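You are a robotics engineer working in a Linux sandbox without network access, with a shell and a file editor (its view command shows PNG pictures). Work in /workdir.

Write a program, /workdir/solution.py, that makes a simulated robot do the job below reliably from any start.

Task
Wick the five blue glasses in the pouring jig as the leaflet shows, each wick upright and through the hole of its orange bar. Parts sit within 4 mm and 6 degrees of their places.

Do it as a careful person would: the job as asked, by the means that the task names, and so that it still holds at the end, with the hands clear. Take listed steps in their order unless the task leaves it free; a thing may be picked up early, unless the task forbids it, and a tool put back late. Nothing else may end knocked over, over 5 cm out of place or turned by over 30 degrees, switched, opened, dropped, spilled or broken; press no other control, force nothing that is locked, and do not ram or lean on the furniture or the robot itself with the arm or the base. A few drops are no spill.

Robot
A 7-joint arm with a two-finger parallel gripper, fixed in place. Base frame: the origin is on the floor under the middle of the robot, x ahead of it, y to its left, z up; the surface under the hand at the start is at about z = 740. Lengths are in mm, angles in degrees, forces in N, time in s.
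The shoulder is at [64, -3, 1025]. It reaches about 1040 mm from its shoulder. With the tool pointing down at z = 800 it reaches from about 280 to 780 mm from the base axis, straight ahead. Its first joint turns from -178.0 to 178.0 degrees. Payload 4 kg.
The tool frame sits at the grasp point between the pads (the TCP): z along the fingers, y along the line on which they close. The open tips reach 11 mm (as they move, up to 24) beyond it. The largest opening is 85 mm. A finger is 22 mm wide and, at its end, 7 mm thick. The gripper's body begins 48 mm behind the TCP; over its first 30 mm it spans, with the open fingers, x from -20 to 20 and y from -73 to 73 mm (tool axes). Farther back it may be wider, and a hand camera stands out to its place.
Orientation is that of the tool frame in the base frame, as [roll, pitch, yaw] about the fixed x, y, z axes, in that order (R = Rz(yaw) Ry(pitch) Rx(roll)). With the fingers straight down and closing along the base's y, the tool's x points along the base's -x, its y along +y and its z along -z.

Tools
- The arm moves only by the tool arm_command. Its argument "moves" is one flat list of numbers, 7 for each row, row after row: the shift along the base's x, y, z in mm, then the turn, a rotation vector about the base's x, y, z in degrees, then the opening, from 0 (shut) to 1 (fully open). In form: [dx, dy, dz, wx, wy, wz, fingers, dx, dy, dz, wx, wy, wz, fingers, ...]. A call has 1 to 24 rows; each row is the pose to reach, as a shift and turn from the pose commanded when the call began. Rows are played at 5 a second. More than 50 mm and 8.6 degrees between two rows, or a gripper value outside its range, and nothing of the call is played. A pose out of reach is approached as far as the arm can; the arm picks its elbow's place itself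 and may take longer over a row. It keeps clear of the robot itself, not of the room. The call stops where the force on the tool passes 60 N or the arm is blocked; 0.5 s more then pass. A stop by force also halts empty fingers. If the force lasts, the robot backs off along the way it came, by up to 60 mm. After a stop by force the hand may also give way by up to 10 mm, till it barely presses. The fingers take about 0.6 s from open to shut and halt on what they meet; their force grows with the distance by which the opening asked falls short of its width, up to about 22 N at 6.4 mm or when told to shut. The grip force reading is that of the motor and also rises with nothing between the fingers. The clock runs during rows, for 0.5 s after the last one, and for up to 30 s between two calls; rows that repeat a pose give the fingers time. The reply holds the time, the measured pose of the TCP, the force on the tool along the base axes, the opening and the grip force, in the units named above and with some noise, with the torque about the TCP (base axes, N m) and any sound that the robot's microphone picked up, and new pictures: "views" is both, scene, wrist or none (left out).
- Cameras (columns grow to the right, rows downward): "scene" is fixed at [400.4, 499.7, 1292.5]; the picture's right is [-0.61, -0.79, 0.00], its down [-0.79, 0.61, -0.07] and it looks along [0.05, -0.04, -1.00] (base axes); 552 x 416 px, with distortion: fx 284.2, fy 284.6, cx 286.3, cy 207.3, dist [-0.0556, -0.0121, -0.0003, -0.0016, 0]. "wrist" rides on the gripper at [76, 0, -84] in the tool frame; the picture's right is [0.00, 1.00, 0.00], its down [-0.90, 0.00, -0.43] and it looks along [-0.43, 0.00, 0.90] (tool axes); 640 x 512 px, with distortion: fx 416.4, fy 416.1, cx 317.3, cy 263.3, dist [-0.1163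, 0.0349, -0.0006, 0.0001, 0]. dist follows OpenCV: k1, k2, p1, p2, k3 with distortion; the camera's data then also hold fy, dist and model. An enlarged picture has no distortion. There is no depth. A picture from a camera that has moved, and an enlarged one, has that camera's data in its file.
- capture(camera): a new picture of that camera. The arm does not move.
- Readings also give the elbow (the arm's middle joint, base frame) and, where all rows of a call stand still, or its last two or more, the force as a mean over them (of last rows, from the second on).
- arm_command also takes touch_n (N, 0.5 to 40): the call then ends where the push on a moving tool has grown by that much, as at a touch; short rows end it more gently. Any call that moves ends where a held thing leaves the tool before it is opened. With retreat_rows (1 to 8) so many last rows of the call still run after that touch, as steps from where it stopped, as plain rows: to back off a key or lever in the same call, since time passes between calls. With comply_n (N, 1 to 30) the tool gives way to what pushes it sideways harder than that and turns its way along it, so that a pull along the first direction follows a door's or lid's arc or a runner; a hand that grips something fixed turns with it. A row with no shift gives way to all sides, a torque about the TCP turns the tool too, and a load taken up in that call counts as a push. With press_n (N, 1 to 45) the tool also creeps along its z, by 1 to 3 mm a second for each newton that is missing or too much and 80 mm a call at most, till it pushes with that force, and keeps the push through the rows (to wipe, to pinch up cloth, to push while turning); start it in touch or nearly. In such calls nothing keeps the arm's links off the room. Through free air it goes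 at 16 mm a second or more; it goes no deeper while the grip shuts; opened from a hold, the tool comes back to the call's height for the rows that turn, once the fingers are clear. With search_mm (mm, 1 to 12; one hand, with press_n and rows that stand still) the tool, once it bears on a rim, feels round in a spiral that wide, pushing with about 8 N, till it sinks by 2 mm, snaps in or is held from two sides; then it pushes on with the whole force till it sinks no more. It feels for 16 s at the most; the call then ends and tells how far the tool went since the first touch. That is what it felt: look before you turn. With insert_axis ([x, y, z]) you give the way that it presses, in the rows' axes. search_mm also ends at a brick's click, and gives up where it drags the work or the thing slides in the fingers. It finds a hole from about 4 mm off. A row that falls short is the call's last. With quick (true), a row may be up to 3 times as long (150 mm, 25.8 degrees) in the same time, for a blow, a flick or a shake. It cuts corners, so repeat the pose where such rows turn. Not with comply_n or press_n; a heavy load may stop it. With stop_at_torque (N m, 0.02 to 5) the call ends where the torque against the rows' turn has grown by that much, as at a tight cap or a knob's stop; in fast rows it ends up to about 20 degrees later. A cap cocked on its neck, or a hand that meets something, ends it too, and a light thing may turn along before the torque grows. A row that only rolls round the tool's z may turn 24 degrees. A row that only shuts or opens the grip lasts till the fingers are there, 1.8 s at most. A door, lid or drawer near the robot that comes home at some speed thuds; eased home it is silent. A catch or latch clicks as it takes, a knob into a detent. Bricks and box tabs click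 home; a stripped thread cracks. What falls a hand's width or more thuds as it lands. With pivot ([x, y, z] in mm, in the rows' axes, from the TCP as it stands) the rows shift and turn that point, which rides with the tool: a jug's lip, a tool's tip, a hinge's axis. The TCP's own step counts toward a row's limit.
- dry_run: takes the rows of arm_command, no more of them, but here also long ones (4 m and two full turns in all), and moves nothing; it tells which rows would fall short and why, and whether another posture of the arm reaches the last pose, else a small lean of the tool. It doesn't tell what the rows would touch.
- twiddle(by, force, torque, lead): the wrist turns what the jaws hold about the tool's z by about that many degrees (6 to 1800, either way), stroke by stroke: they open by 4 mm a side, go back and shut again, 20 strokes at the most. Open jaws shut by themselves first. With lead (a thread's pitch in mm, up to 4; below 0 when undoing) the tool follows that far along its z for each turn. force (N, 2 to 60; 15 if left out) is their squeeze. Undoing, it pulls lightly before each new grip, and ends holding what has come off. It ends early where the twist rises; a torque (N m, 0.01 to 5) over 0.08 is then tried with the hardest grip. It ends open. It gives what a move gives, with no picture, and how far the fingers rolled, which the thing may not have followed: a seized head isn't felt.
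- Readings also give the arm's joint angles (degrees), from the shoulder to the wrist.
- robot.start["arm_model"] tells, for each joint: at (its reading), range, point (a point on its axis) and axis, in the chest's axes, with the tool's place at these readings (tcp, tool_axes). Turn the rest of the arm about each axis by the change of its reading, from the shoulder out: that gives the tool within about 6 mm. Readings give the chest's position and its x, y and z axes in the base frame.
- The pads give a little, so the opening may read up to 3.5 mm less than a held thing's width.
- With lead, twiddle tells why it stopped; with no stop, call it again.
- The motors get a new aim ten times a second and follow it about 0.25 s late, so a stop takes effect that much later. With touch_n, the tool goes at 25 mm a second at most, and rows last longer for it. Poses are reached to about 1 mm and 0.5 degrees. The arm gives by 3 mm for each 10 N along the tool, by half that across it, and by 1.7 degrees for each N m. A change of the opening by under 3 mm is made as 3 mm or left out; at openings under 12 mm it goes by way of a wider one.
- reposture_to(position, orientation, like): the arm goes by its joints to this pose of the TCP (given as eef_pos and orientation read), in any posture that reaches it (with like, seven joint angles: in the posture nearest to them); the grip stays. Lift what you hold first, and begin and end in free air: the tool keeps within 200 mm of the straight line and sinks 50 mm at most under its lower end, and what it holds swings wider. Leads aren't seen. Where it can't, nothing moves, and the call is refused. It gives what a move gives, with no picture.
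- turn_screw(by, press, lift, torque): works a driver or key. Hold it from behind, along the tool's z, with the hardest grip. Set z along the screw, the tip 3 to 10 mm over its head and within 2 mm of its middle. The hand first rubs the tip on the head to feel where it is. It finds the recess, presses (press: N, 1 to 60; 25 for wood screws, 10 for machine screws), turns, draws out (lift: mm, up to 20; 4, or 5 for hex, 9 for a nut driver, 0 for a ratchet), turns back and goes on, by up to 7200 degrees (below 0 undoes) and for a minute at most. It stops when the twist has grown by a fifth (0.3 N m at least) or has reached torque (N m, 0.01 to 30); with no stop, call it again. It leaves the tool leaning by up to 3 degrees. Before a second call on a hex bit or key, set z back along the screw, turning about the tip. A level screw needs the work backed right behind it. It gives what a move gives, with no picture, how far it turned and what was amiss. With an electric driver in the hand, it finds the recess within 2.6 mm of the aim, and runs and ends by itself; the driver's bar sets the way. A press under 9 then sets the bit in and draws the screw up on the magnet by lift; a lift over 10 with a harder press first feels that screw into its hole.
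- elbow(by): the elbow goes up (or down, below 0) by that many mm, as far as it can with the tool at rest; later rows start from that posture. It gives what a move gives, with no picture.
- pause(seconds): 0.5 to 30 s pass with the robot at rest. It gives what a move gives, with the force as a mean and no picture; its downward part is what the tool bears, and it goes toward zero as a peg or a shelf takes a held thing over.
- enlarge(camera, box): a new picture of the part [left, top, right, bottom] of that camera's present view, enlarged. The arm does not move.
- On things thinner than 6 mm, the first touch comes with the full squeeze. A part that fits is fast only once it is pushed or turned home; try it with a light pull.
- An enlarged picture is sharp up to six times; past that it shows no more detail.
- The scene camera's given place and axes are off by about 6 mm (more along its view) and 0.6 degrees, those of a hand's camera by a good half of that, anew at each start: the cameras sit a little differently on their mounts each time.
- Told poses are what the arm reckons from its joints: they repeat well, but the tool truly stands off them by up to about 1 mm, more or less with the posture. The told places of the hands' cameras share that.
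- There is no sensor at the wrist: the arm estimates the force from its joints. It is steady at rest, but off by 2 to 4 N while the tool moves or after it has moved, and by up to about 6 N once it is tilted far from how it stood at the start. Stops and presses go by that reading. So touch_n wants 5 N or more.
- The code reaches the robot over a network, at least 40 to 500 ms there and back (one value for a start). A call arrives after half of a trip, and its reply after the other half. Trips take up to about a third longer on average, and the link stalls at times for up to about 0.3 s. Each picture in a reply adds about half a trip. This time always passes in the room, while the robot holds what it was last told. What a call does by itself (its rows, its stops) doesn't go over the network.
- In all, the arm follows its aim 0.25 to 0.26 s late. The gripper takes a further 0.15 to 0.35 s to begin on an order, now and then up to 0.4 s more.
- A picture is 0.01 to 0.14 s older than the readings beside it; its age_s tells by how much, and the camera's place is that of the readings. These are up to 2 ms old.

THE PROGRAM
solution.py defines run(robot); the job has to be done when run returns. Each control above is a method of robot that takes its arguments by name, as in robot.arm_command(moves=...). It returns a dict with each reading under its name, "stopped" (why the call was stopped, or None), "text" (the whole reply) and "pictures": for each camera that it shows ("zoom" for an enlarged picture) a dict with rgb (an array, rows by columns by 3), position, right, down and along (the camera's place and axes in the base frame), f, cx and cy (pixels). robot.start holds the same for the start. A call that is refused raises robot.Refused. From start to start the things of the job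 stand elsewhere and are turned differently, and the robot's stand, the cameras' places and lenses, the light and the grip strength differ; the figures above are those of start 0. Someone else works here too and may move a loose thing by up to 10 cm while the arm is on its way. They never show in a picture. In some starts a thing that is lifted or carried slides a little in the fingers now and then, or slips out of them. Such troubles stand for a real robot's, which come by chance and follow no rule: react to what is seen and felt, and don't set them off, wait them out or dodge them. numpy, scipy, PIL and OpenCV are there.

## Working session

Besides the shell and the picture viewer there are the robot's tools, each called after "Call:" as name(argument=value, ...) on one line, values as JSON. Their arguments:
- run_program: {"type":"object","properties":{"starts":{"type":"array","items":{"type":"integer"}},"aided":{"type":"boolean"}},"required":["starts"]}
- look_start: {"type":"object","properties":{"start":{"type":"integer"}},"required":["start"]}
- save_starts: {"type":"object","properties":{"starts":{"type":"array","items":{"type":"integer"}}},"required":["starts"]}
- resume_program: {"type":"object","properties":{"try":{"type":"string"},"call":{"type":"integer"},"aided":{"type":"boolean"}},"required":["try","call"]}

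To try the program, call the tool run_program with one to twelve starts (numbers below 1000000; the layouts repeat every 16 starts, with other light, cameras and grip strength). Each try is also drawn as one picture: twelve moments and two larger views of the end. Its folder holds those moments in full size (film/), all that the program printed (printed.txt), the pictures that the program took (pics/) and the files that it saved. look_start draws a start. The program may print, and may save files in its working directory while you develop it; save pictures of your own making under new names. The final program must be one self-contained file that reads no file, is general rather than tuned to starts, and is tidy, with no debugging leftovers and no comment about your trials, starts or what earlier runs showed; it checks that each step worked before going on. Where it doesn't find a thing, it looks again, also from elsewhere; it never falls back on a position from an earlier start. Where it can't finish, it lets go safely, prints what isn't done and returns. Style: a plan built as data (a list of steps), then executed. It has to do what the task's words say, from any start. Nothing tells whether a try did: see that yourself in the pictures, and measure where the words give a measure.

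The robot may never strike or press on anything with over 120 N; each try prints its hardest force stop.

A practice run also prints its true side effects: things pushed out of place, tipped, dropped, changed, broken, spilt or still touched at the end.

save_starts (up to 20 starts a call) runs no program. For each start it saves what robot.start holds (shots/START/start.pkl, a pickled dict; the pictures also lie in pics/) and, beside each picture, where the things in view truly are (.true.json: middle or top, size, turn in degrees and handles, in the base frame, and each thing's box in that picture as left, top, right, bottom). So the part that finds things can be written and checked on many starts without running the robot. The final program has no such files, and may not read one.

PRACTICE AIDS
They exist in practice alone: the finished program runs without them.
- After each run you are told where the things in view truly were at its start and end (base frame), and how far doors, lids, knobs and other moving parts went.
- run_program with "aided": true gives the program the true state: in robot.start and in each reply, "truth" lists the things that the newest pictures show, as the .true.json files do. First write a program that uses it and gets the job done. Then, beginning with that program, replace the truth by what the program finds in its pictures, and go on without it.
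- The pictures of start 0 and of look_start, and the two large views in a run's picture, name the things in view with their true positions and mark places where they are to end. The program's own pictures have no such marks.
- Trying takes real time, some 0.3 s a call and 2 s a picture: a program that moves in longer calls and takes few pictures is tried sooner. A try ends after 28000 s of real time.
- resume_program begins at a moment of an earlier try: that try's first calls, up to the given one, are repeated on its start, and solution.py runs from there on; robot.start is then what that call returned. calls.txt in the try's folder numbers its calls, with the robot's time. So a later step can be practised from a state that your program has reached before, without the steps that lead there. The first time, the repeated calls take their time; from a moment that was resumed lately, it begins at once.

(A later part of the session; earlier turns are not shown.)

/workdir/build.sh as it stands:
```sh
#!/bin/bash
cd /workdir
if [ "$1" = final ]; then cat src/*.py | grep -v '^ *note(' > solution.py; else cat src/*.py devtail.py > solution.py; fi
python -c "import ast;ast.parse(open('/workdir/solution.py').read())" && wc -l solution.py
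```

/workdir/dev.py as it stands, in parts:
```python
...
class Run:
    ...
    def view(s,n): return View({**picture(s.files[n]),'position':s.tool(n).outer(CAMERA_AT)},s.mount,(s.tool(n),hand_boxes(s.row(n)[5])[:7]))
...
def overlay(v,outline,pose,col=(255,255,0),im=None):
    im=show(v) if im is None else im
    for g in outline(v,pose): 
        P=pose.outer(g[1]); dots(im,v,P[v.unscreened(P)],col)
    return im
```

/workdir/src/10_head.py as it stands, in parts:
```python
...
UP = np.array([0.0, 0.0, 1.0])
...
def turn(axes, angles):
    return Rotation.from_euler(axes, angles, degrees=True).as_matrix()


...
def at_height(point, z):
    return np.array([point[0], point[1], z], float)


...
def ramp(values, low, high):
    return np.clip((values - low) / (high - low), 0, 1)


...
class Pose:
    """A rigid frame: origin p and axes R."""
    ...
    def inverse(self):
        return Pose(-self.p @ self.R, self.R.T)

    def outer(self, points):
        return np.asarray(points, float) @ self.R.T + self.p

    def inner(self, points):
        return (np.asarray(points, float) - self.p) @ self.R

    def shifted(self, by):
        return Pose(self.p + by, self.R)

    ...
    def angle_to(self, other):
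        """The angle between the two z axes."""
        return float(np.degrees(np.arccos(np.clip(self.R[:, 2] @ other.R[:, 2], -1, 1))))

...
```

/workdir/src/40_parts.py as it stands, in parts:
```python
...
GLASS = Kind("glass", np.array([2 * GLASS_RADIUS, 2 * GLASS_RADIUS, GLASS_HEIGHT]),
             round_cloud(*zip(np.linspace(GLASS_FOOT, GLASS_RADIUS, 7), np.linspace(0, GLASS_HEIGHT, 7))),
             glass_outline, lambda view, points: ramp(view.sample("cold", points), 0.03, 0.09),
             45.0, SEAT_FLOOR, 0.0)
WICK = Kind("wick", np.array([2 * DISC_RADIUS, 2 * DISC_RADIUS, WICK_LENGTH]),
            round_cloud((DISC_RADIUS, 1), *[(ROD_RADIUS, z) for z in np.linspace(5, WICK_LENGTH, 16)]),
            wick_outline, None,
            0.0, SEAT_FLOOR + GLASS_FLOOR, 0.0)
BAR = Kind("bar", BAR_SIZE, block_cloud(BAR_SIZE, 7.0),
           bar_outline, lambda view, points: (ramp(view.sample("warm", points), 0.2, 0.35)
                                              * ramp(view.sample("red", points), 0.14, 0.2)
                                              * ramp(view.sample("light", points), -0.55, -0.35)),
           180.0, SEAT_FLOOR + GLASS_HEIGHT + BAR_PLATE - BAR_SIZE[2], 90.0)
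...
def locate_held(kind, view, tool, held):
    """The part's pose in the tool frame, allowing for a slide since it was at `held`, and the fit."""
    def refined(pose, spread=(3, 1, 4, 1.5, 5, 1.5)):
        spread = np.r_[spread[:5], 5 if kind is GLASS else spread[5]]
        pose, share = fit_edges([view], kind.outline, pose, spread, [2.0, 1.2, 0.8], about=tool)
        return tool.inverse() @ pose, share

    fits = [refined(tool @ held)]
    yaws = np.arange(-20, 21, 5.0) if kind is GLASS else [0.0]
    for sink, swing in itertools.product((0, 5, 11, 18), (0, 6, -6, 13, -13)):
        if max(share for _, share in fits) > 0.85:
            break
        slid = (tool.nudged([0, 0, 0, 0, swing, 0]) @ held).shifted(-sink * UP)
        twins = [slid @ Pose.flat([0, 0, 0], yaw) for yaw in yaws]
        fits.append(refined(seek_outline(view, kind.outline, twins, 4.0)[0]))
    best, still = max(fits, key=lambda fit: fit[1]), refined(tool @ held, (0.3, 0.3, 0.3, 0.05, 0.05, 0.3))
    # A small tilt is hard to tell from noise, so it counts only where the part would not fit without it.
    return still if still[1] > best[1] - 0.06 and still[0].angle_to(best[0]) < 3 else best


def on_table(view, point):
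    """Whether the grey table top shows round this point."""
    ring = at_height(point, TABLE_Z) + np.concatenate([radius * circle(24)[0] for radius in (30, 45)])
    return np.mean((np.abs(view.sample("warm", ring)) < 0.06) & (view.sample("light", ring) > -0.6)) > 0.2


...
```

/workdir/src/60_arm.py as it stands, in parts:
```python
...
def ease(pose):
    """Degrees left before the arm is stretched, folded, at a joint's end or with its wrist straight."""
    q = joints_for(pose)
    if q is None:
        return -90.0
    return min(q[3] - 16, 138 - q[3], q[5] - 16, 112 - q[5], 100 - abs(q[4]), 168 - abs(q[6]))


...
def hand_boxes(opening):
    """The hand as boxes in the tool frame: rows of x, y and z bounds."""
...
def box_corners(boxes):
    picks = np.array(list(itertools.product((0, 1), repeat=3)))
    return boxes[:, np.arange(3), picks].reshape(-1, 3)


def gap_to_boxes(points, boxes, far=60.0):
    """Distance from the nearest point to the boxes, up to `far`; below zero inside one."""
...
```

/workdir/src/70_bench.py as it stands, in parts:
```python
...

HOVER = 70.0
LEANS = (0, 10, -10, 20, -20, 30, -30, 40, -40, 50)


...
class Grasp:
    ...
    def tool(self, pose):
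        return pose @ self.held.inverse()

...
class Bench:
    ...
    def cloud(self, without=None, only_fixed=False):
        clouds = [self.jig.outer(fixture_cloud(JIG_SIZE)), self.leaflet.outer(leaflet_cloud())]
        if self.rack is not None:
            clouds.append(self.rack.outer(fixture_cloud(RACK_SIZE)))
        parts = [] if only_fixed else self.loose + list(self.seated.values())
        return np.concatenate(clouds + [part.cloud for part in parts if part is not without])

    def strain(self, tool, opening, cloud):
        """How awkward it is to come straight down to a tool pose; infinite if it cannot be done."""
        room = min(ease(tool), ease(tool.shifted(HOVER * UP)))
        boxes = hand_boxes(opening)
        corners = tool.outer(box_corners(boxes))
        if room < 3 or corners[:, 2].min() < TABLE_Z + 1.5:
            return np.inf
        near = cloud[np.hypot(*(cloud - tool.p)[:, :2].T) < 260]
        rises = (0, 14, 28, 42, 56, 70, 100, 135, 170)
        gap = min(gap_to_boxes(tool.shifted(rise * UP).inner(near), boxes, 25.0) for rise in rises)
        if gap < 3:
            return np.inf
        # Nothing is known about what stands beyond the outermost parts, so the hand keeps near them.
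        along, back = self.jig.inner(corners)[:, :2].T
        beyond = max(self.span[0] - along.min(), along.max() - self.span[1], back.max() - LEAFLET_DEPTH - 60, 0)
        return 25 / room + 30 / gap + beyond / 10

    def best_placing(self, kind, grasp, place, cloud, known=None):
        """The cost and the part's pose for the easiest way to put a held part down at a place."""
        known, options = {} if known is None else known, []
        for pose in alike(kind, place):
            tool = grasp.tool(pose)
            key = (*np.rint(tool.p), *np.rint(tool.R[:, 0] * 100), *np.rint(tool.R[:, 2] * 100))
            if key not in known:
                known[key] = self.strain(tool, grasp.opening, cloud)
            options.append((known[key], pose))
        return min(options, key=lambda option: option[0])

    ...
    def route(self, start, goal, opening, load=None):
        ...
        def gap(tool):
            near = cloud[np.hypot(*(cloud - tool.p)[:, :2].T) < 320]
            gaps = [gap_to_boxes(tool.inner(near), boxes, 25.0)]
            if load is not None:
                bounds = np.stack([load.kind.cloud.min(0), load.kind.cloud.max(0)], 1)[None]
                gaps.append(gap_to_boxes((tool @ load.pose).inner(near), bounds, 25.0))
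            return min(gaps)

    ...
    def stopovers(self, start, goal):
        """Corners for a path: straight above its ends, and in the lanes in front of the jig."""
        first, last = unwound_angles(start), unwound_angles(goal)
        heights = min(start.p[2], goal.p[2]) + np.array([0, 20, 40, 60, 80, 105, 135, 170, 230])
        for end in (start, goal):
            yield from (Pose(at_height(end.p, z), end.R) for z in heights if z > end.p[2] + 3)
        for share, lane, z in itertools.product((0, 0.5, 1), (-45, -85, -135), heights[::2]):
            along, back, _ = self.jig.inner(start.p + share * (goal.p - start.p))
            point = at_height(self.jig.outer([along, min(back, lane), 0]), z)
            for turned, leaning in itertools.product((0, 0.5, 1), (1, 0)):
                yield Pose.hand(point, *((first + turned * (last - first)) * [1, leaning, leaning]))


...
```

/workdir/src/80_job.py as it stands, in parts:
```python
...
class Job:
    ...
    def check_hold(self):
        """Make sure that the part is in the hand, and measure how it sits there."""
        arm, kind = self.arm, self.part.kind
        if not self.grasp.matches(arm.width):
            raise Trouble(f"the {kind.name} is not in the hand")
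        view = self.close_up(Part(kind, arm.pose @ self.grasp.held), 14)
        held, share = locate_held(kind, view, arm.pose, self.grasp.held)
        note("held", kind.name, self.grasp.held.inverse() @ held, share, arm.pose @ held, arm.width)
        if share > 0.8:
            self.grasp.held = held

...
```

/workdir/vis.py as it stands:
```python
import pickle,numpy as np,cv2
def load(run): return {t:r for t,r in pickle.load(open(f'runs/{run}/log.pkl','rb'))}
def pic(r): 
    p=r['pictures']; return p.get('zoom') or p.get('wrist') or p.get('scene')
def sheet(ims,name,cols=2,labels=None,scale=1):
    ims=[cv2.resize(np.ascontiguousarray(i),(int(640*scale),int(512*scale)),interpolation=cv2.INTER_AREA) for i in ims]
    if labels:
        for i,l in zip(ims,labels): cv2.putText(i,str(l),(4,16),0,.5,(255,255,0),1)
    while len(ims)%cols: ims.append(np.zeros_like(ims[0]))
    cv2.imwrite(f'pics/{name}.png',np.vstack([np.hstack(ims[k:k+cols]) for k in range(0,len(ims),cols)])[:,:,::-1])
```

View /workdir/pics/a.png

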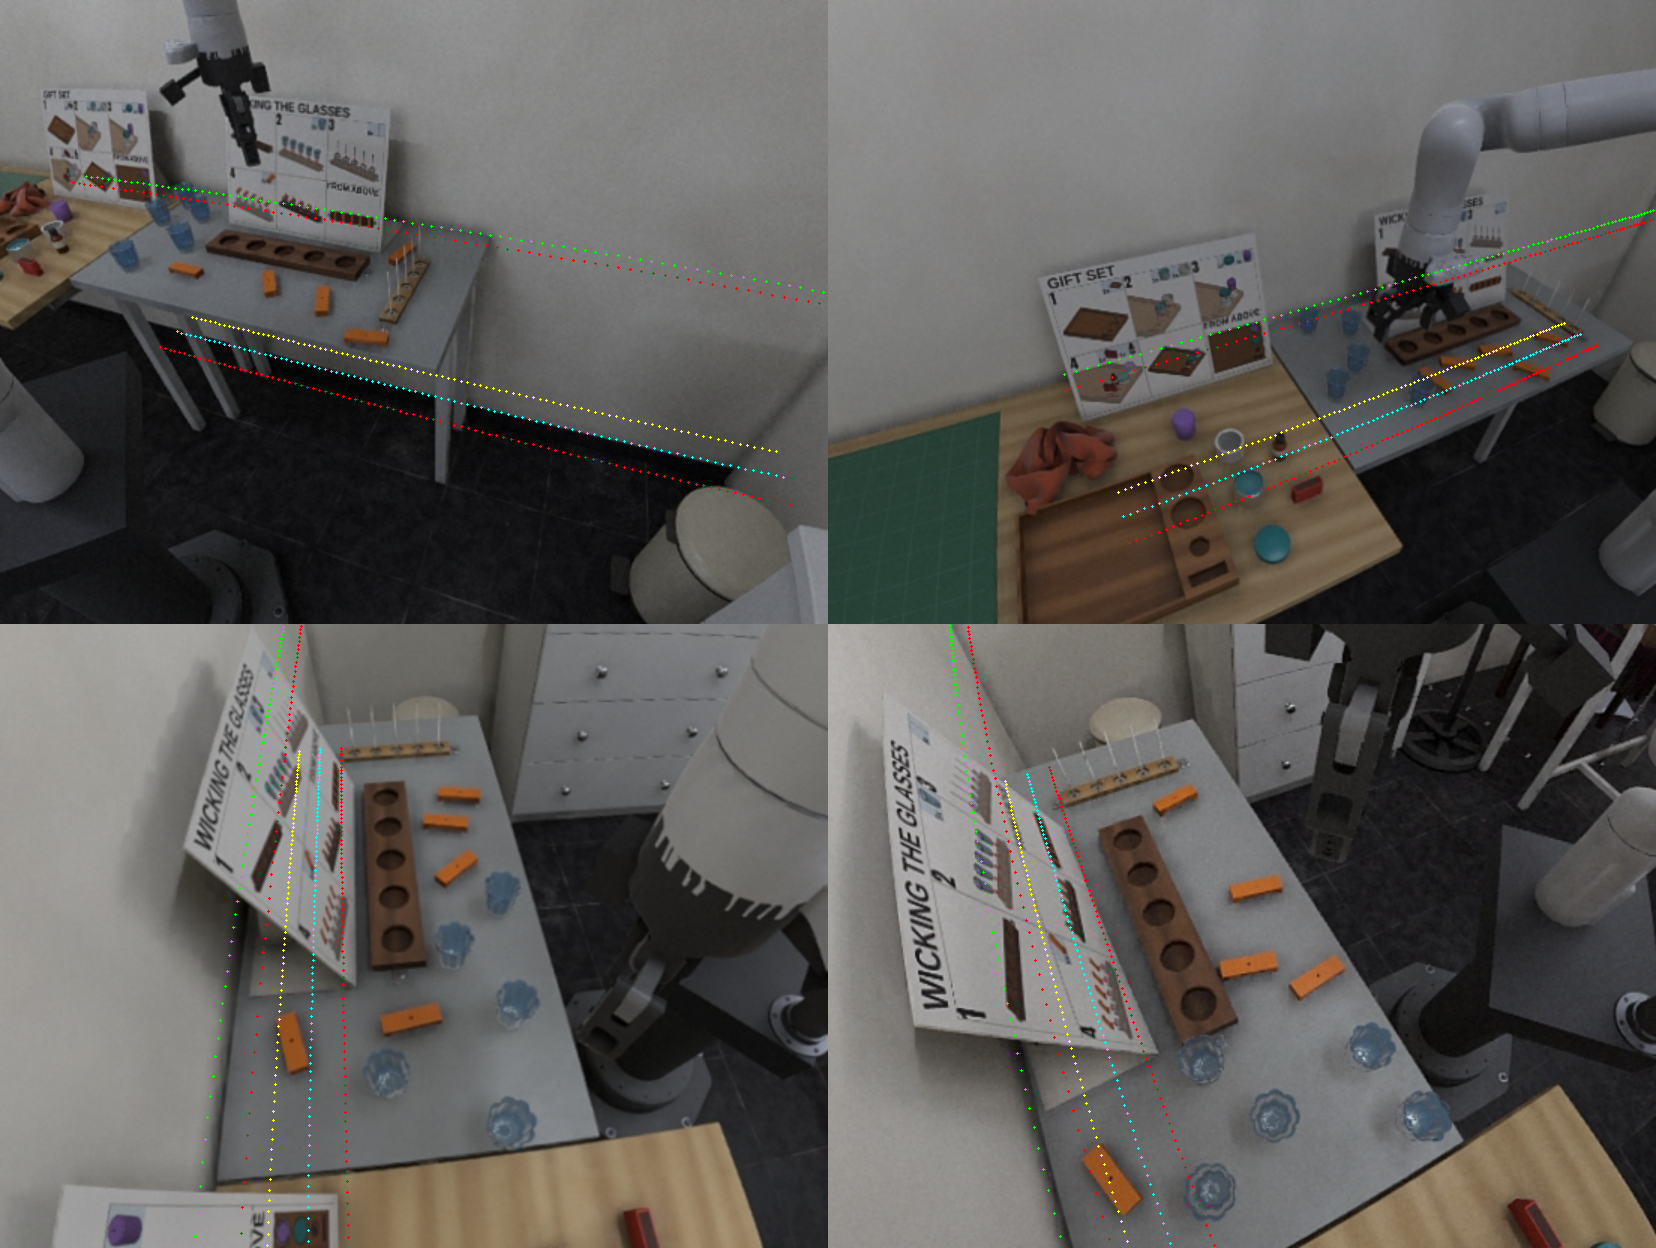

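```bash
cd /workdir && python - <<'E'
import re
p='src/70_bench.py'; s=open(p).read()
s=s.replace('''HOVER = 70.0
''','''HOVER = 70.0
BACK_ROOM = 245.0  # The hand stays this near behind the jig, for the table stands at a wall.
''')
old=s[s.index('    def strain(self'):s.index('    def best_placing')]
new='''    def strain(self, tool, opening, cloud):
        """How awkward it is to come down to a tool pose; infinite if it cannot be done."""
        def gap_at(rises, drift=0.0):
            shifts = (rise * UP + drift * (rise - HOVER) * self.jig.R[:, 0] for rise in rises)
            return min(gap_to_boxes(tool.shifted(shift).inner(near), boxes, 25.0) for shift in shifts)

        room = min(ease(tool), ease(tool.shifted(HOVER * UP)))
        boxes = hand_boxes(opening)
        along, back, height = self.jig.inner(tool.outer(box_corners(boxes))).T
        if room < 3 or height.min() < 1.5 or back.max() > BACK_ROOM - 3:
            return np.inf
        near = cloud[np.hypot(*(cloud - tool.p)[:, :2].T) < 260]
        gap = gap_at(np.linspace(0, HOVER, 6))
        if gap < 3 or all(gap_at((100, 135, 170), drift) < 8 for drift in (0, -0.5, 0.5)):
            return np.inf
        # Nothing is known about what stands beyond the outermost parts, so the hand keeps near them.
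        beyond = max(self.span[0] - along.min(), along.max() - self.span[1], back.max() - BACK_ROOM + 40, 0)
        return 25 / room + 30 / gap + beyond / 10

'''
s=s.replace(old,new)
s=s.replace('''            gaps = [gap_to_boxes(tool.inner(near), boxes, 25.0)]
''','''            gaps = [gap_to_boxes(tool.inner(near), boxes, 25.0),
                    BACK_ROOM - self.jig.inner(tool.outer(box_corners(boxes)))[:, 1].max()]
''')
s=s.replace('''        """Corners for a path: straight above its ends, and in the lanes in front of the jig."""''','''        """Corners for a path: above and beside its ends, and in the lanes in front of the jig."""''')
s=s.replace('''        for end in (start, goal):
            yield from (Pose(at_height(end.p, z), end.R) for z in heights if z > end.p[2] + 3)
''','''        for end, aside in itertools.product((start, goal), (0, -50, 50)):
            foot = end.p + aside * self.jig.R[:, 0]
            yield from (Pose(at_height(foot, z), end.R) for z in heights if z > end.p[2] + (-3 if aside else 3))
''')
open(p,'w').write(s)
E
(python t25.py 14 9 8 3 2 1 0 4 > o1.txt &  python t25.py 5 6 7 10 11 12 13 15 > o2.txt; wait); cat o1.txt o2.txt; grep -n -B3 -A3 "PRINT" runs/013_start26/notes.txt runs/012_start26/notes.txt | cut -c1-220
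```

```text
14 ['park[  90. -130.]'] 38
9 ['park[-120. -130.]'] 24
8 ['park[-150. -130.]', 'park[ 180. -130.]'] 30
3 ['park[ 180. -130.]'] 29
2 [] 31
1 [] 35
0 [] 30
4 [] 33
5 [] 30
6 ['early[-168.  -59.]', 'park[ 210. -155.]', 'park[   0. -130.]'] 32
7 ['park[  60. -130.]'] 32
10 ['park[ 180. -130.]'] 32
11 [] 30
12 [] 31
13 ['park[ 120. -130.]'] 25
15 ['park[  90. -130.]'] 36
runs/013_start26/notes.txt-37-#135 t284 sight wick [658.2 51.0 744.0|0.0 -0.0 0.0] 0.97
runs/013_start26/notes.txt-38-#138 t292 grip wick [657.6 51.3 830.2|180.0 0.2 60.1] 2.50
runs/013_start26/notes.txt-39-#139 t294 STOP stopped in row 7: the held thing left the tool; the commanded pose is now the measured one
runs/013_start26/notes.txt:40:#139 t294 PRINT wick at seat 5: stopped in row 7: the held thing left the tool; the commanded pose is now the measured one
runs/013_start26/notes.txt-41-#151 t320 sight wick [657.8 51.1 744.0|0.0 -0.0 -0.0] 0.95
runs/013_start26/notes.txt-42-#154 t328 grip wick [657.8 50.9 830.1|-179.9 -0.1 44.8] 2.50
runs/013_start26/notes.txt-43-#157 t330 held wick [0.3 0.3 -0.1|0.0 -0.0 -0.0] 0.97 [658.0 51.2 814.1|0.2 -0.0 -0.2] 2.50
--
runs/013_start26/notes.txt-53-#193 t402 sight wick [717.4 110.4 744.0|0.0 -0.0 0.0] 0.97
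runs/013_start26/notes.txt-54-#196 t410 grip wick [717.1 110.3 829.8|-179.9 -0.1 44.7] 2.50
runs/013_start26/notes.txt-55-#197 t412 STOP stopped in row 6: the held thing left the tool; the commanded pose is now the measured one
runs/013_start26/notes.txt:56:#197 t412 PRINT wick at seat 3: stopped in row 6: the held thing left the tool; the commanded pose is now the measured one
runs/013_start26/notes.txt-57-#210 t440 sight wick [716.8 111.0 744.0|0.0 0.0 -7.2] 0.95
runs/013_start26/notes.txt-58-#213 t448 grip wick [716.6 111.0 829.8|179.9 -0.1 53.1] 2.50
runs/013_start26/notes.txt-59-#216 t451 held wick [0.0 0.7 -31.3|0.0 0.4 0.0] 0.95 [716.5 111.4 782.4|-0.0 0.3 23.0] 2.50
--
runs/013_start26/notes.txt-107-#386 t806 held bar [0.0 -0.4 0.0|-0.0 -0.0 -0.1] 1.00 [419.6 449.5 869.0|0.3 0.1 -134.6] 76.00
runs/013_start26/notes.txt-108-#389 t814 put bar [420.3 449.0 798.0|0.3 0.1 -134.6] -1.19
runs/013_start26/notes.txt-109-#394 t822 inspect bar [0.3 -0.9 -0.0|0.0 -0.0 0.5] 0.96 [-0.2 2.1 -46.0|-0.3 -1.7 -90.0] 0.89
runs/013_start26/notes.txt:110:#395 t827 PRINT Done.
runs/013_start26/notes.txt-111-#395 t827 real time 705.48 cpu 72.69
--
runs/012_start26/notes.txt-50-#181 t370 sight wick [747.1 140.4 744.0|0.0 -0.0 0.0] 0.95
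runs/012_start26/notes.txt-51-#184 t378 grip wick [747.1 140.3 830.0|179.8 -9.8 30.0] 2.50
runs/012_start26/notes.txt-52-#185 t380 STOP stopped in row 9: the held thing left the tool; the commanded pose is now the measured one
runs/012_start26/notes.txt:53:#185 t380 PRINT wick at seat 2: stopped in row 9: the held thing left the tool; the commanded pose is now the measured one
runs/012_start26/notes.txt-54-#197 t405 sight wick [747.1 140.3 744.0|0.0 -0.0 1.0] 0.95
runs/012_start26/notes.txt-55-#200 t413 grip wick [747.3 140.2 829.7|-179.9 -10.0 46.2] 2.50
runs/012_start26/notes.txt-56-#203 t416 held wick [0.7 0.3 0.5|-0.4 0.7 -0.0] 0.95 [747.1 140.7 814.4|-0.3 0.8 16.1] 2.50
--
runs/012_start26/notes.txt-90-#325 t673 sight bar [709.1 200.7 740.0|0.0 -0.0 142.9] 0.96
runs/012_start26/notes.txt-91-#328 t682 grip bar [717.0 194.0 766.3|179.9 0.4 -37.0] 24.50
runs/012_start26/notes.txt-92-#331 t684 held bar [0.7 0.7 0.2|4.5 -0.6 -0.3] 0.98 [707.7 199.9 809.9|4.6 -1.0 142.7] 24.50
runs/012_start26/notes.txt:93:#331 t684 PRINT bar at seat 1: there is no room to park the bar
runs/012_start26/notes.txt:94:#333 t690 PRINT bar at seat 1: there is no room to park the bar
runs/012_start26/notes.txt:95:#334 t691 PRINT bar at seat 1: there is no room to park the bar
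runs/012_start26/notes.txt:96:#335 t692 PRINT bar at seat 1: there is no room to park the bar
runs/012_start26/notes.txt:97:#335 t692 PRINT Not done: bar at seat 1; take the hand away
runs/012_start26/notes.txt-98-#335 t692 real time 668.03 cpu 54.63
```

```bash
cd /workdir && python rep.py 013 | grep -E "==|held" | cut -c1-170; grep -n -B2 -A4 "^#295" runs/013_start29/notes.txt | cut -c1-200; cat t24.py
```

```text
== 013_start19
   #107 held glass [ 0.2 -0.5  0.4  0.   0.   5.8] 0.88  err [-0.4  0.8  0.6] tilt 0.1/0 dyaw 0.4
   #189 held wick [-0.   0.  -0.1 -0.   0.   0. ] 0.6  err [-0.4  0.3 -0.2] tilt 0.3/0 dyaw 0.0
   #210 held wick [-0.   0.3 -0.2  0.  -0.  -0.1] 0.68  err [ 0.3  0.8 -0.4] tilt 0.2/0 dyaw -0.0
== 013_start22
   #211 held wick [-1.3 -0.6 -3.6 -0.9  3.1 -0. ] 0.97  err [ 1.8  0.4 -2.6] tilt 3.1/0 dyaw -0.0
   #215 held wick [ 0.1  0.3 -0.2  0.  -0.  -0.1] 0.97  err [-1.3  1.5 -2.9] tilt 0.1/3 dyaw 0.0
   #232 held wick [-0.1  0.4 -0.3  0.  -0.  -0.1] 0.62  err [ 0.   0.  -0.4] tilt 0.0/0 dyaw 0.0
== 013_start26
   #28 held glass [-0.1  0.1 -0.3  0.   0.   2.7] 0.92  err [ 0.2  0.5 -0.4] tilt 0.1/0 dyaw -0.7
   #49 held glass [ 0.1 -0.1  0.1 -0.   0.  -4.9] 0.93  err [-0.1  0.2 -0.6] tilt 0.1/0 dyaw 0.0
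   #107 held glass [ 0.1  0.2  0.2 -0.7  0.   3.9] 0.92  err [-1.2  0.8 -0.5] tilt 0.9/1 dyaw -2.4
   #139 t294 STOP stopped in row 7: the held thing left the tool; the commanded pose is now the measured one
   #139 t294 PRINT wick at seat 5: stopped in row 7: the held thing left the tool; the commanded pose is now the measured one
   #197 t412 STOP stopped in row 6: the held thing left the tool; the commanded pose is now the measured one
   #197 t412 PRINT wick at seat 3: stopped in row 6: the held thing left the tool; the commanded pose is now the measured one
   #216 held wick [  0.    0.7 -31.3   0.    0.4   0. ] 0.95  err [0.7 1.5 2.4] tilt 0.3/0 dyaw 0.0
   #258 held wick [ 4.7 -1.7 -8.  -2.1 -3.4  0. ] 0.68  err [ 1.2  1.6 -8. ] tilt 3.9/0 dyaw -0.0
   #364 held bar [ 0.1  0.9  0.7  5.4 -0.7 -0.5] 0.98  err [-0.3  0.5 -1.6] tilt 5.6/7 dyaw -0.3
== 013_start29
   #127 held wick [-0.6 -0.6 -2.5 -2.8  3.3 -0.2] 0.72  err [ 3.   2.5 -2.8] tilt 4.4/0 dyaw -0.0
   #192 held wick [-0.3  0.6 -0.5  0.  -0.  -0.1] 0.72  err [-0.3  0.4 -0.7] tilt 0.0/0 dyaw 0.0
   #213 held wick [-0.3  0.3 -0.3  0.   0.  -0. ] 0.68  err [ 1.   0.8 -0.6] tilt 0.3/0 dyaw 0.0
   #295 held bar [ 0.4  1.4  0.4  6.6 -1.3 -0.8] 0.87  err [ 0.3  0.4 -0.9] tilt 6.6/0 dyaw -0.7
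   #355 held bar [ 0.1  0.1 -0.2 -0.   0.  -0. ] 0.75  err [ 0.5  0.4 -1.1] tilt 0.2/0 dyaw -0.5
== 013_start30
   #211 held wick [ 0.1  0.2 -0.   0.   0.  -0.1] 0.7  err [-0.9  0.8  0.2] tilt 0.3/0 dyaw 0.0
   #216 held wick [-0.4 -0.  -0.1  0.8 -3.  -0. ] 0.95  err [-3.5  3.3 -0.2] tilt 3.0/0 dyaw 0.0
   #257 held bar [ -0.6  -1.4   1.5 -10.1   0.3  -0.1] 0.7  err [-1.   0.4  0.5] tilt 10.2/0 dyaw 0.2
== 013_start31
   #29 held glass [-4.6  1.6  0.7  1.   4.5 -0. ] 0.95  err [0.5 0.6 0.3] tilt 4.4/5 dyaw -0.1
   #110 held glass [-0.1 -0.   0.   0.  -0.   3. ] 0.9  err [ 0.7 -0.1  0.1] tilt 0.1/0 dyaw -0.1
   #127 held wick [ 0.7  0.2 -0.1  0.  -0.   0. ] 0.68  err [ 0.3 -1.2 -0.4] tilt 0.1/0 dyaw 0.0
   #189 held wick [-0.2  0.2 -0.2  0.   0.  -0. ] 0.62  err [ 0.2 -0.1 -0.1] tilt 0.2/0 dyaw -0.0
   #216 held wick [-0.9 -0.6  0.   0.6 -3.1 -0. ] 0.93  err [-2.9  1.6  0. ] tilt 3.0/0 dyaw 0.0
== 013_start32
== 013_start33
   #259 held bar [-0.1 -0.2 -0.2  0.  -0.   0.1] 0.75  err [ 0.5  0.  -0.9] tilt 0.1/0 dyaw 0.1
== 013_start35
   #256 held wick [-0.5 -0.4  0.1  0.8 -3.4 -0. ] 0.97  err [-2.9  2.7  0.4] tilt 3.6/0 dyaw -0.0
   #299 held bar [-0.3  1.4  1.  11.6 -0.  -0. ] 0.69  err [ 0.7 -0.1  1.4] tilt 11.6/0 dyaw -0.2
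   #382 held bar [ 0.2 -0.  -0.2 -0.   0.   0.1] 0.73  err [ 0.  -0.6 -0.6] tilt 0.3/0 dyaw 0.2
== 013_start37
   #216 held wick [-0.6  0.6  0.7 -1.9 -3.5  0.1] 0.95  err [-0.   3.9  0.4] tilt 4.0/1 dyaw -0.0
== 013_start39
   #233 held wick [ 0.2 -0.1  0.1 -0.  -0.   0. ] 0.68  err [-0.9  0.1  0.1] tilt 0.2/0 dyaw 0.0
== 013_start40
   #125 held wick [-1.8 -1.7 -7.6 -3.5  3.5 -0.1] 0.68  err [ 0.6  2.2 -8.2] tilt 5.2/0 dyaw -0.0
   #215 held wick [ 0.3 -0.1 -0.5  1.7 -3.  -0. ] 0.95  err [-3.   2.3 -1.4] tilt 3.3/0 dyaw -0.0
   #257 held bar [-0.   0.  -0.2 -0.   0.   0.1] 0.75  err [-0.3  0.9 -1.1] tilt 0.3/0 dyaw 0.4
   #296 held bar [-0.1 -0.1 -0.3 -0.   0.  -0.1] 0.71  err [-0.1  0.2 -1.2] tilt 0.1/0 dyaw -0.3
   #358 held bar [-0.1  0.1 -0.2  0.  -0.  -0. ] 0.77  err [-0.2  0.5 -0.9] tilt 0.2/0 dyaw 0.0
78-#287 t594 grip bar [640.2 74.8 756.5|179.7 -0.1 -89.6] 76.00
79-#290 t597 held bar [-0.1 0.2 -0.6|-0.0 -0.0 0.1] 1.00 [640.0 74.8 809.3|-0.1 0.3 0.5] 76.00
80:#295 t610 held bar [0.4 1.4 0.4|6.6 -1.3 -0.8] 0.87 [598.8 342.7 869.6|6.5 -1.2 -135.7] 76.00
81-#298 t619 put bar [598.2 343.0 799.8|0.1 -0.1 -135.2] 0.61
82-#303 t626 inspect bar [0.1 0.4 -0.0|-0.0 -0.0 0.2] 0.96 [0.1 -1.9 -46.0|0.0 1.5 -90.0] 0.93
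83-#306 t631 sight bar [420.8 501.3 740.0|0.0 0.0 47.7] 1.00
84-#309 t639 grip bar [420.8 501.5 756.6|179.8 -0.2 138.0] 76.00
from dev import *
import re,sys
def P(m): a=np.array(list(map(float,re.split('[ |]',m)))); return Pose(a[:3],turn('xyz',a[3:]))
KK={k.name:k for k in(GLASS,WICK,BAR)}
def fit(kind,view,tool,pose,spread,reaches=[2.0,1.2,0.8]):
    p,s=fit_edges([view],kind.outline,pose,spread,reaches,about=tool); return tool.inverse()@p,s
def variant(margin):
    def f(kind,view,tool,held):
        free=locate_held(kind,view,tool,held)
        if margin is None: return free
        tight=fit(kind,view,tool,tool@held,[0.3,0.3,0.3,0.05,0.05,5 if kind is GLASS else 0.3])
        return tight if tight[1]>=free[1]-margin else free
    return f
res={}
for d in sorted(glob.glob('runs/012_*')):
    r=Run(os.path.basename(d)); state=None
    for l in open(d+'/notes.txt'):
        w=l.split()
        if len(w)>3 and w[2]=='grip': state=None
        if len(w)>3 and w[2]=='held':
            n=int(w[0][1:]); kind=KK[w[3]]; M=re.findall(r'\[([-\d. |]+)\]',l); tool=r.tool(n); v=r.view(n)
            first=state is None
            if first: state={m:tool.inverse()@P(M[1])@P(M[0]).inverse() for m in (None,0.03,0.07,0.12)}
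            t=r.truth(n,w[3],tool.p)
            for m in state:
                h,s=variant(m)(kind,v,tool,state[m])
                if s>0.8: state[m]=h
                q=tool@state[m]; c=q.outer(kind.size[2]/2*UP)-t['centre']
                res.setdefault((w[3],m),[]).append((first,np.hypot(*c[:2]),c[2],abs(q.tilt-t['tilt']),d[-2:],n,t['tilt']))
for k,v in res.items():
    a=np.array([x[:4] for x in v],float); a=a[a[:,0]==0]
    print(k,'xy',np.percentile(a[:,1],[50,90,100]),'|z|',np.percentile(abs(a[:,2]),[50,90,100]),'tilt',np.percentile(a[:,3],[50,90,100]),[(x[4],x[5],x[6],round(x[3],1)) for x in v if x[3]>2.2 and not x[0]])
```

```bash
cd /workdir && cat > t30.py <<'E'
from dev import *
import re,sys
def P(m): a=np.array(list(map(float,re.split('[ |]',m)))); return Pose(a[:3],turn('xyz',a[3:]))
KK={k.name:k for k in(GLASS,WICK,BAR)}
ims=[];L=[]
for name,n in (('013_start29',295),('013_start35',299),('013_start30',257),('013_start33',259),('013_start30',216),('013_start19',189)):
    r=Run(name); l=[l for l in open(r.d+'/notes.txt') if l.startswith('#%d '%n) and ' held ' in l][0]
    M=re.findall(r'\[([-\d. |]+)\]',l); kind=KK[l.split()[3]]; v=r.view(n)
    im=overlay(v,kind.outline,P(M[1])); im=overlay(v,kind.outline,P(M[1])@P(M[0]).inverse(),(0,255,0),im); ims.append(im); L.append(f'{name} {n}')
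sheet(ims,'a',3,L,0.85)
E
python t30.py
```

```text
(no output)
```

View /workdir/pics/a.png

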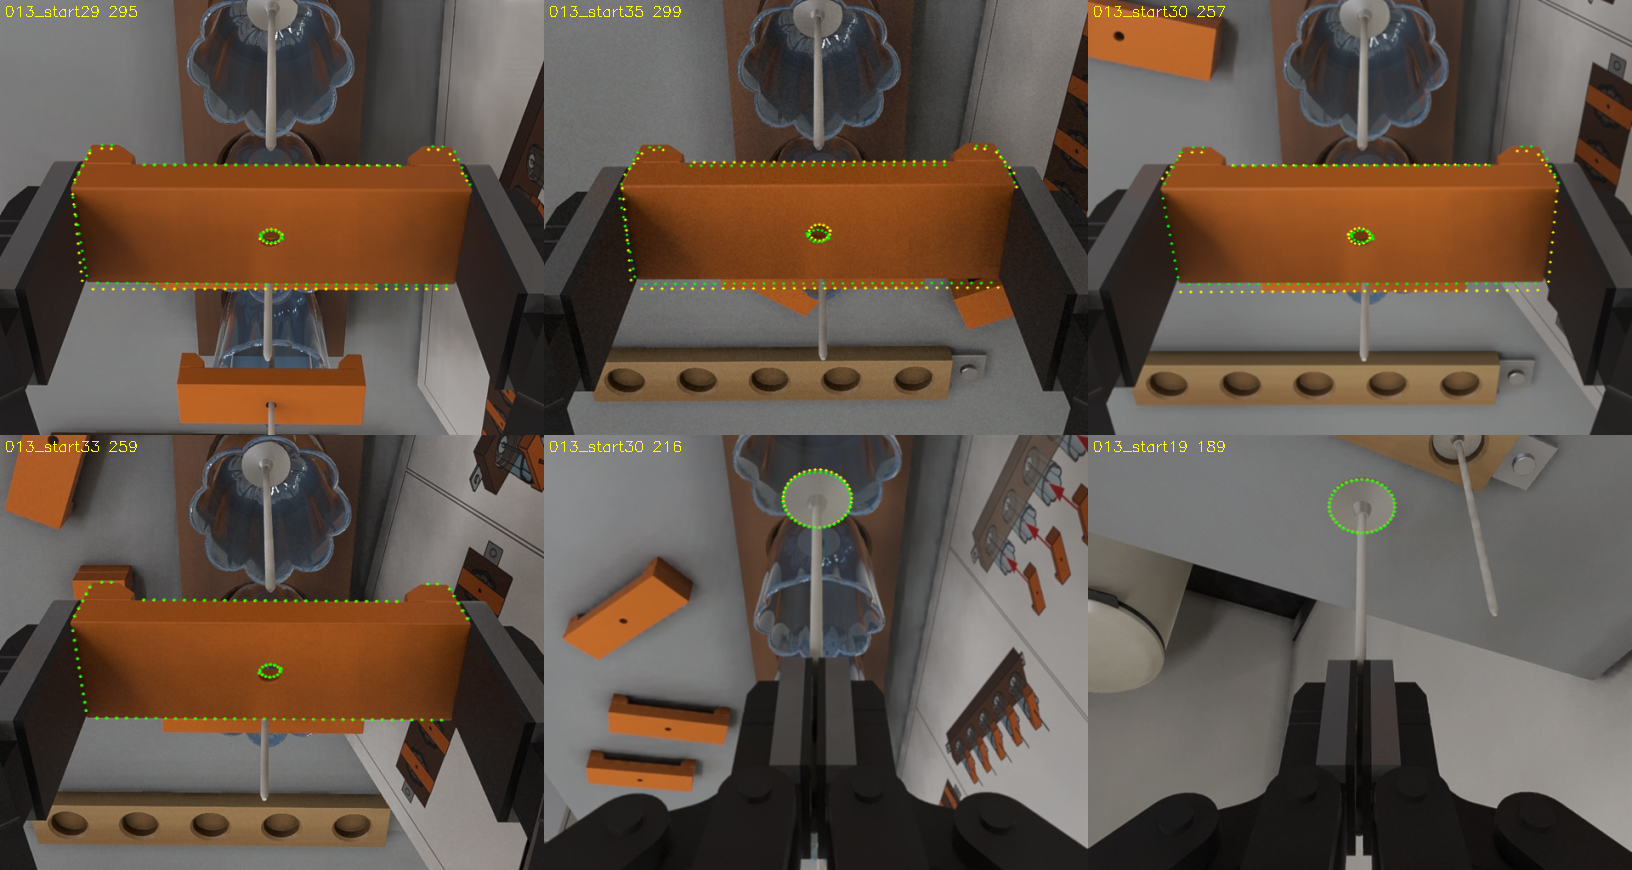

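```bash
cd /workdir && python - <<'E'
p='src/40_parts.py'; s=open(p).read()
old=s[s.index("    # A small tilt is hard"):s.index("def on_table")]
new='''    # A small tilt is hard to tell from noise, so it counts only where the part would not fit without it.
    if still[1] > best[1] - 0.06 and still[0].angle_to(best[0]) < (3 if kind is GLASS else 8):
        return still
    return best


'''
s=s.replace(old,new); open(p,'w').write(s)
p='src/80_job.py'; s=open(p).read()
s=s.replace("        if share > 0.8:\n            self.grasp.held = held","        if share > 0.8 + 0.1 * ramp(held.angle_to(self.grasp.held), 1, 6):\n            self.grasp.held = held")
open(p,'w').write(s)
E
./build.sh
```

```text
1453 solution.py
```

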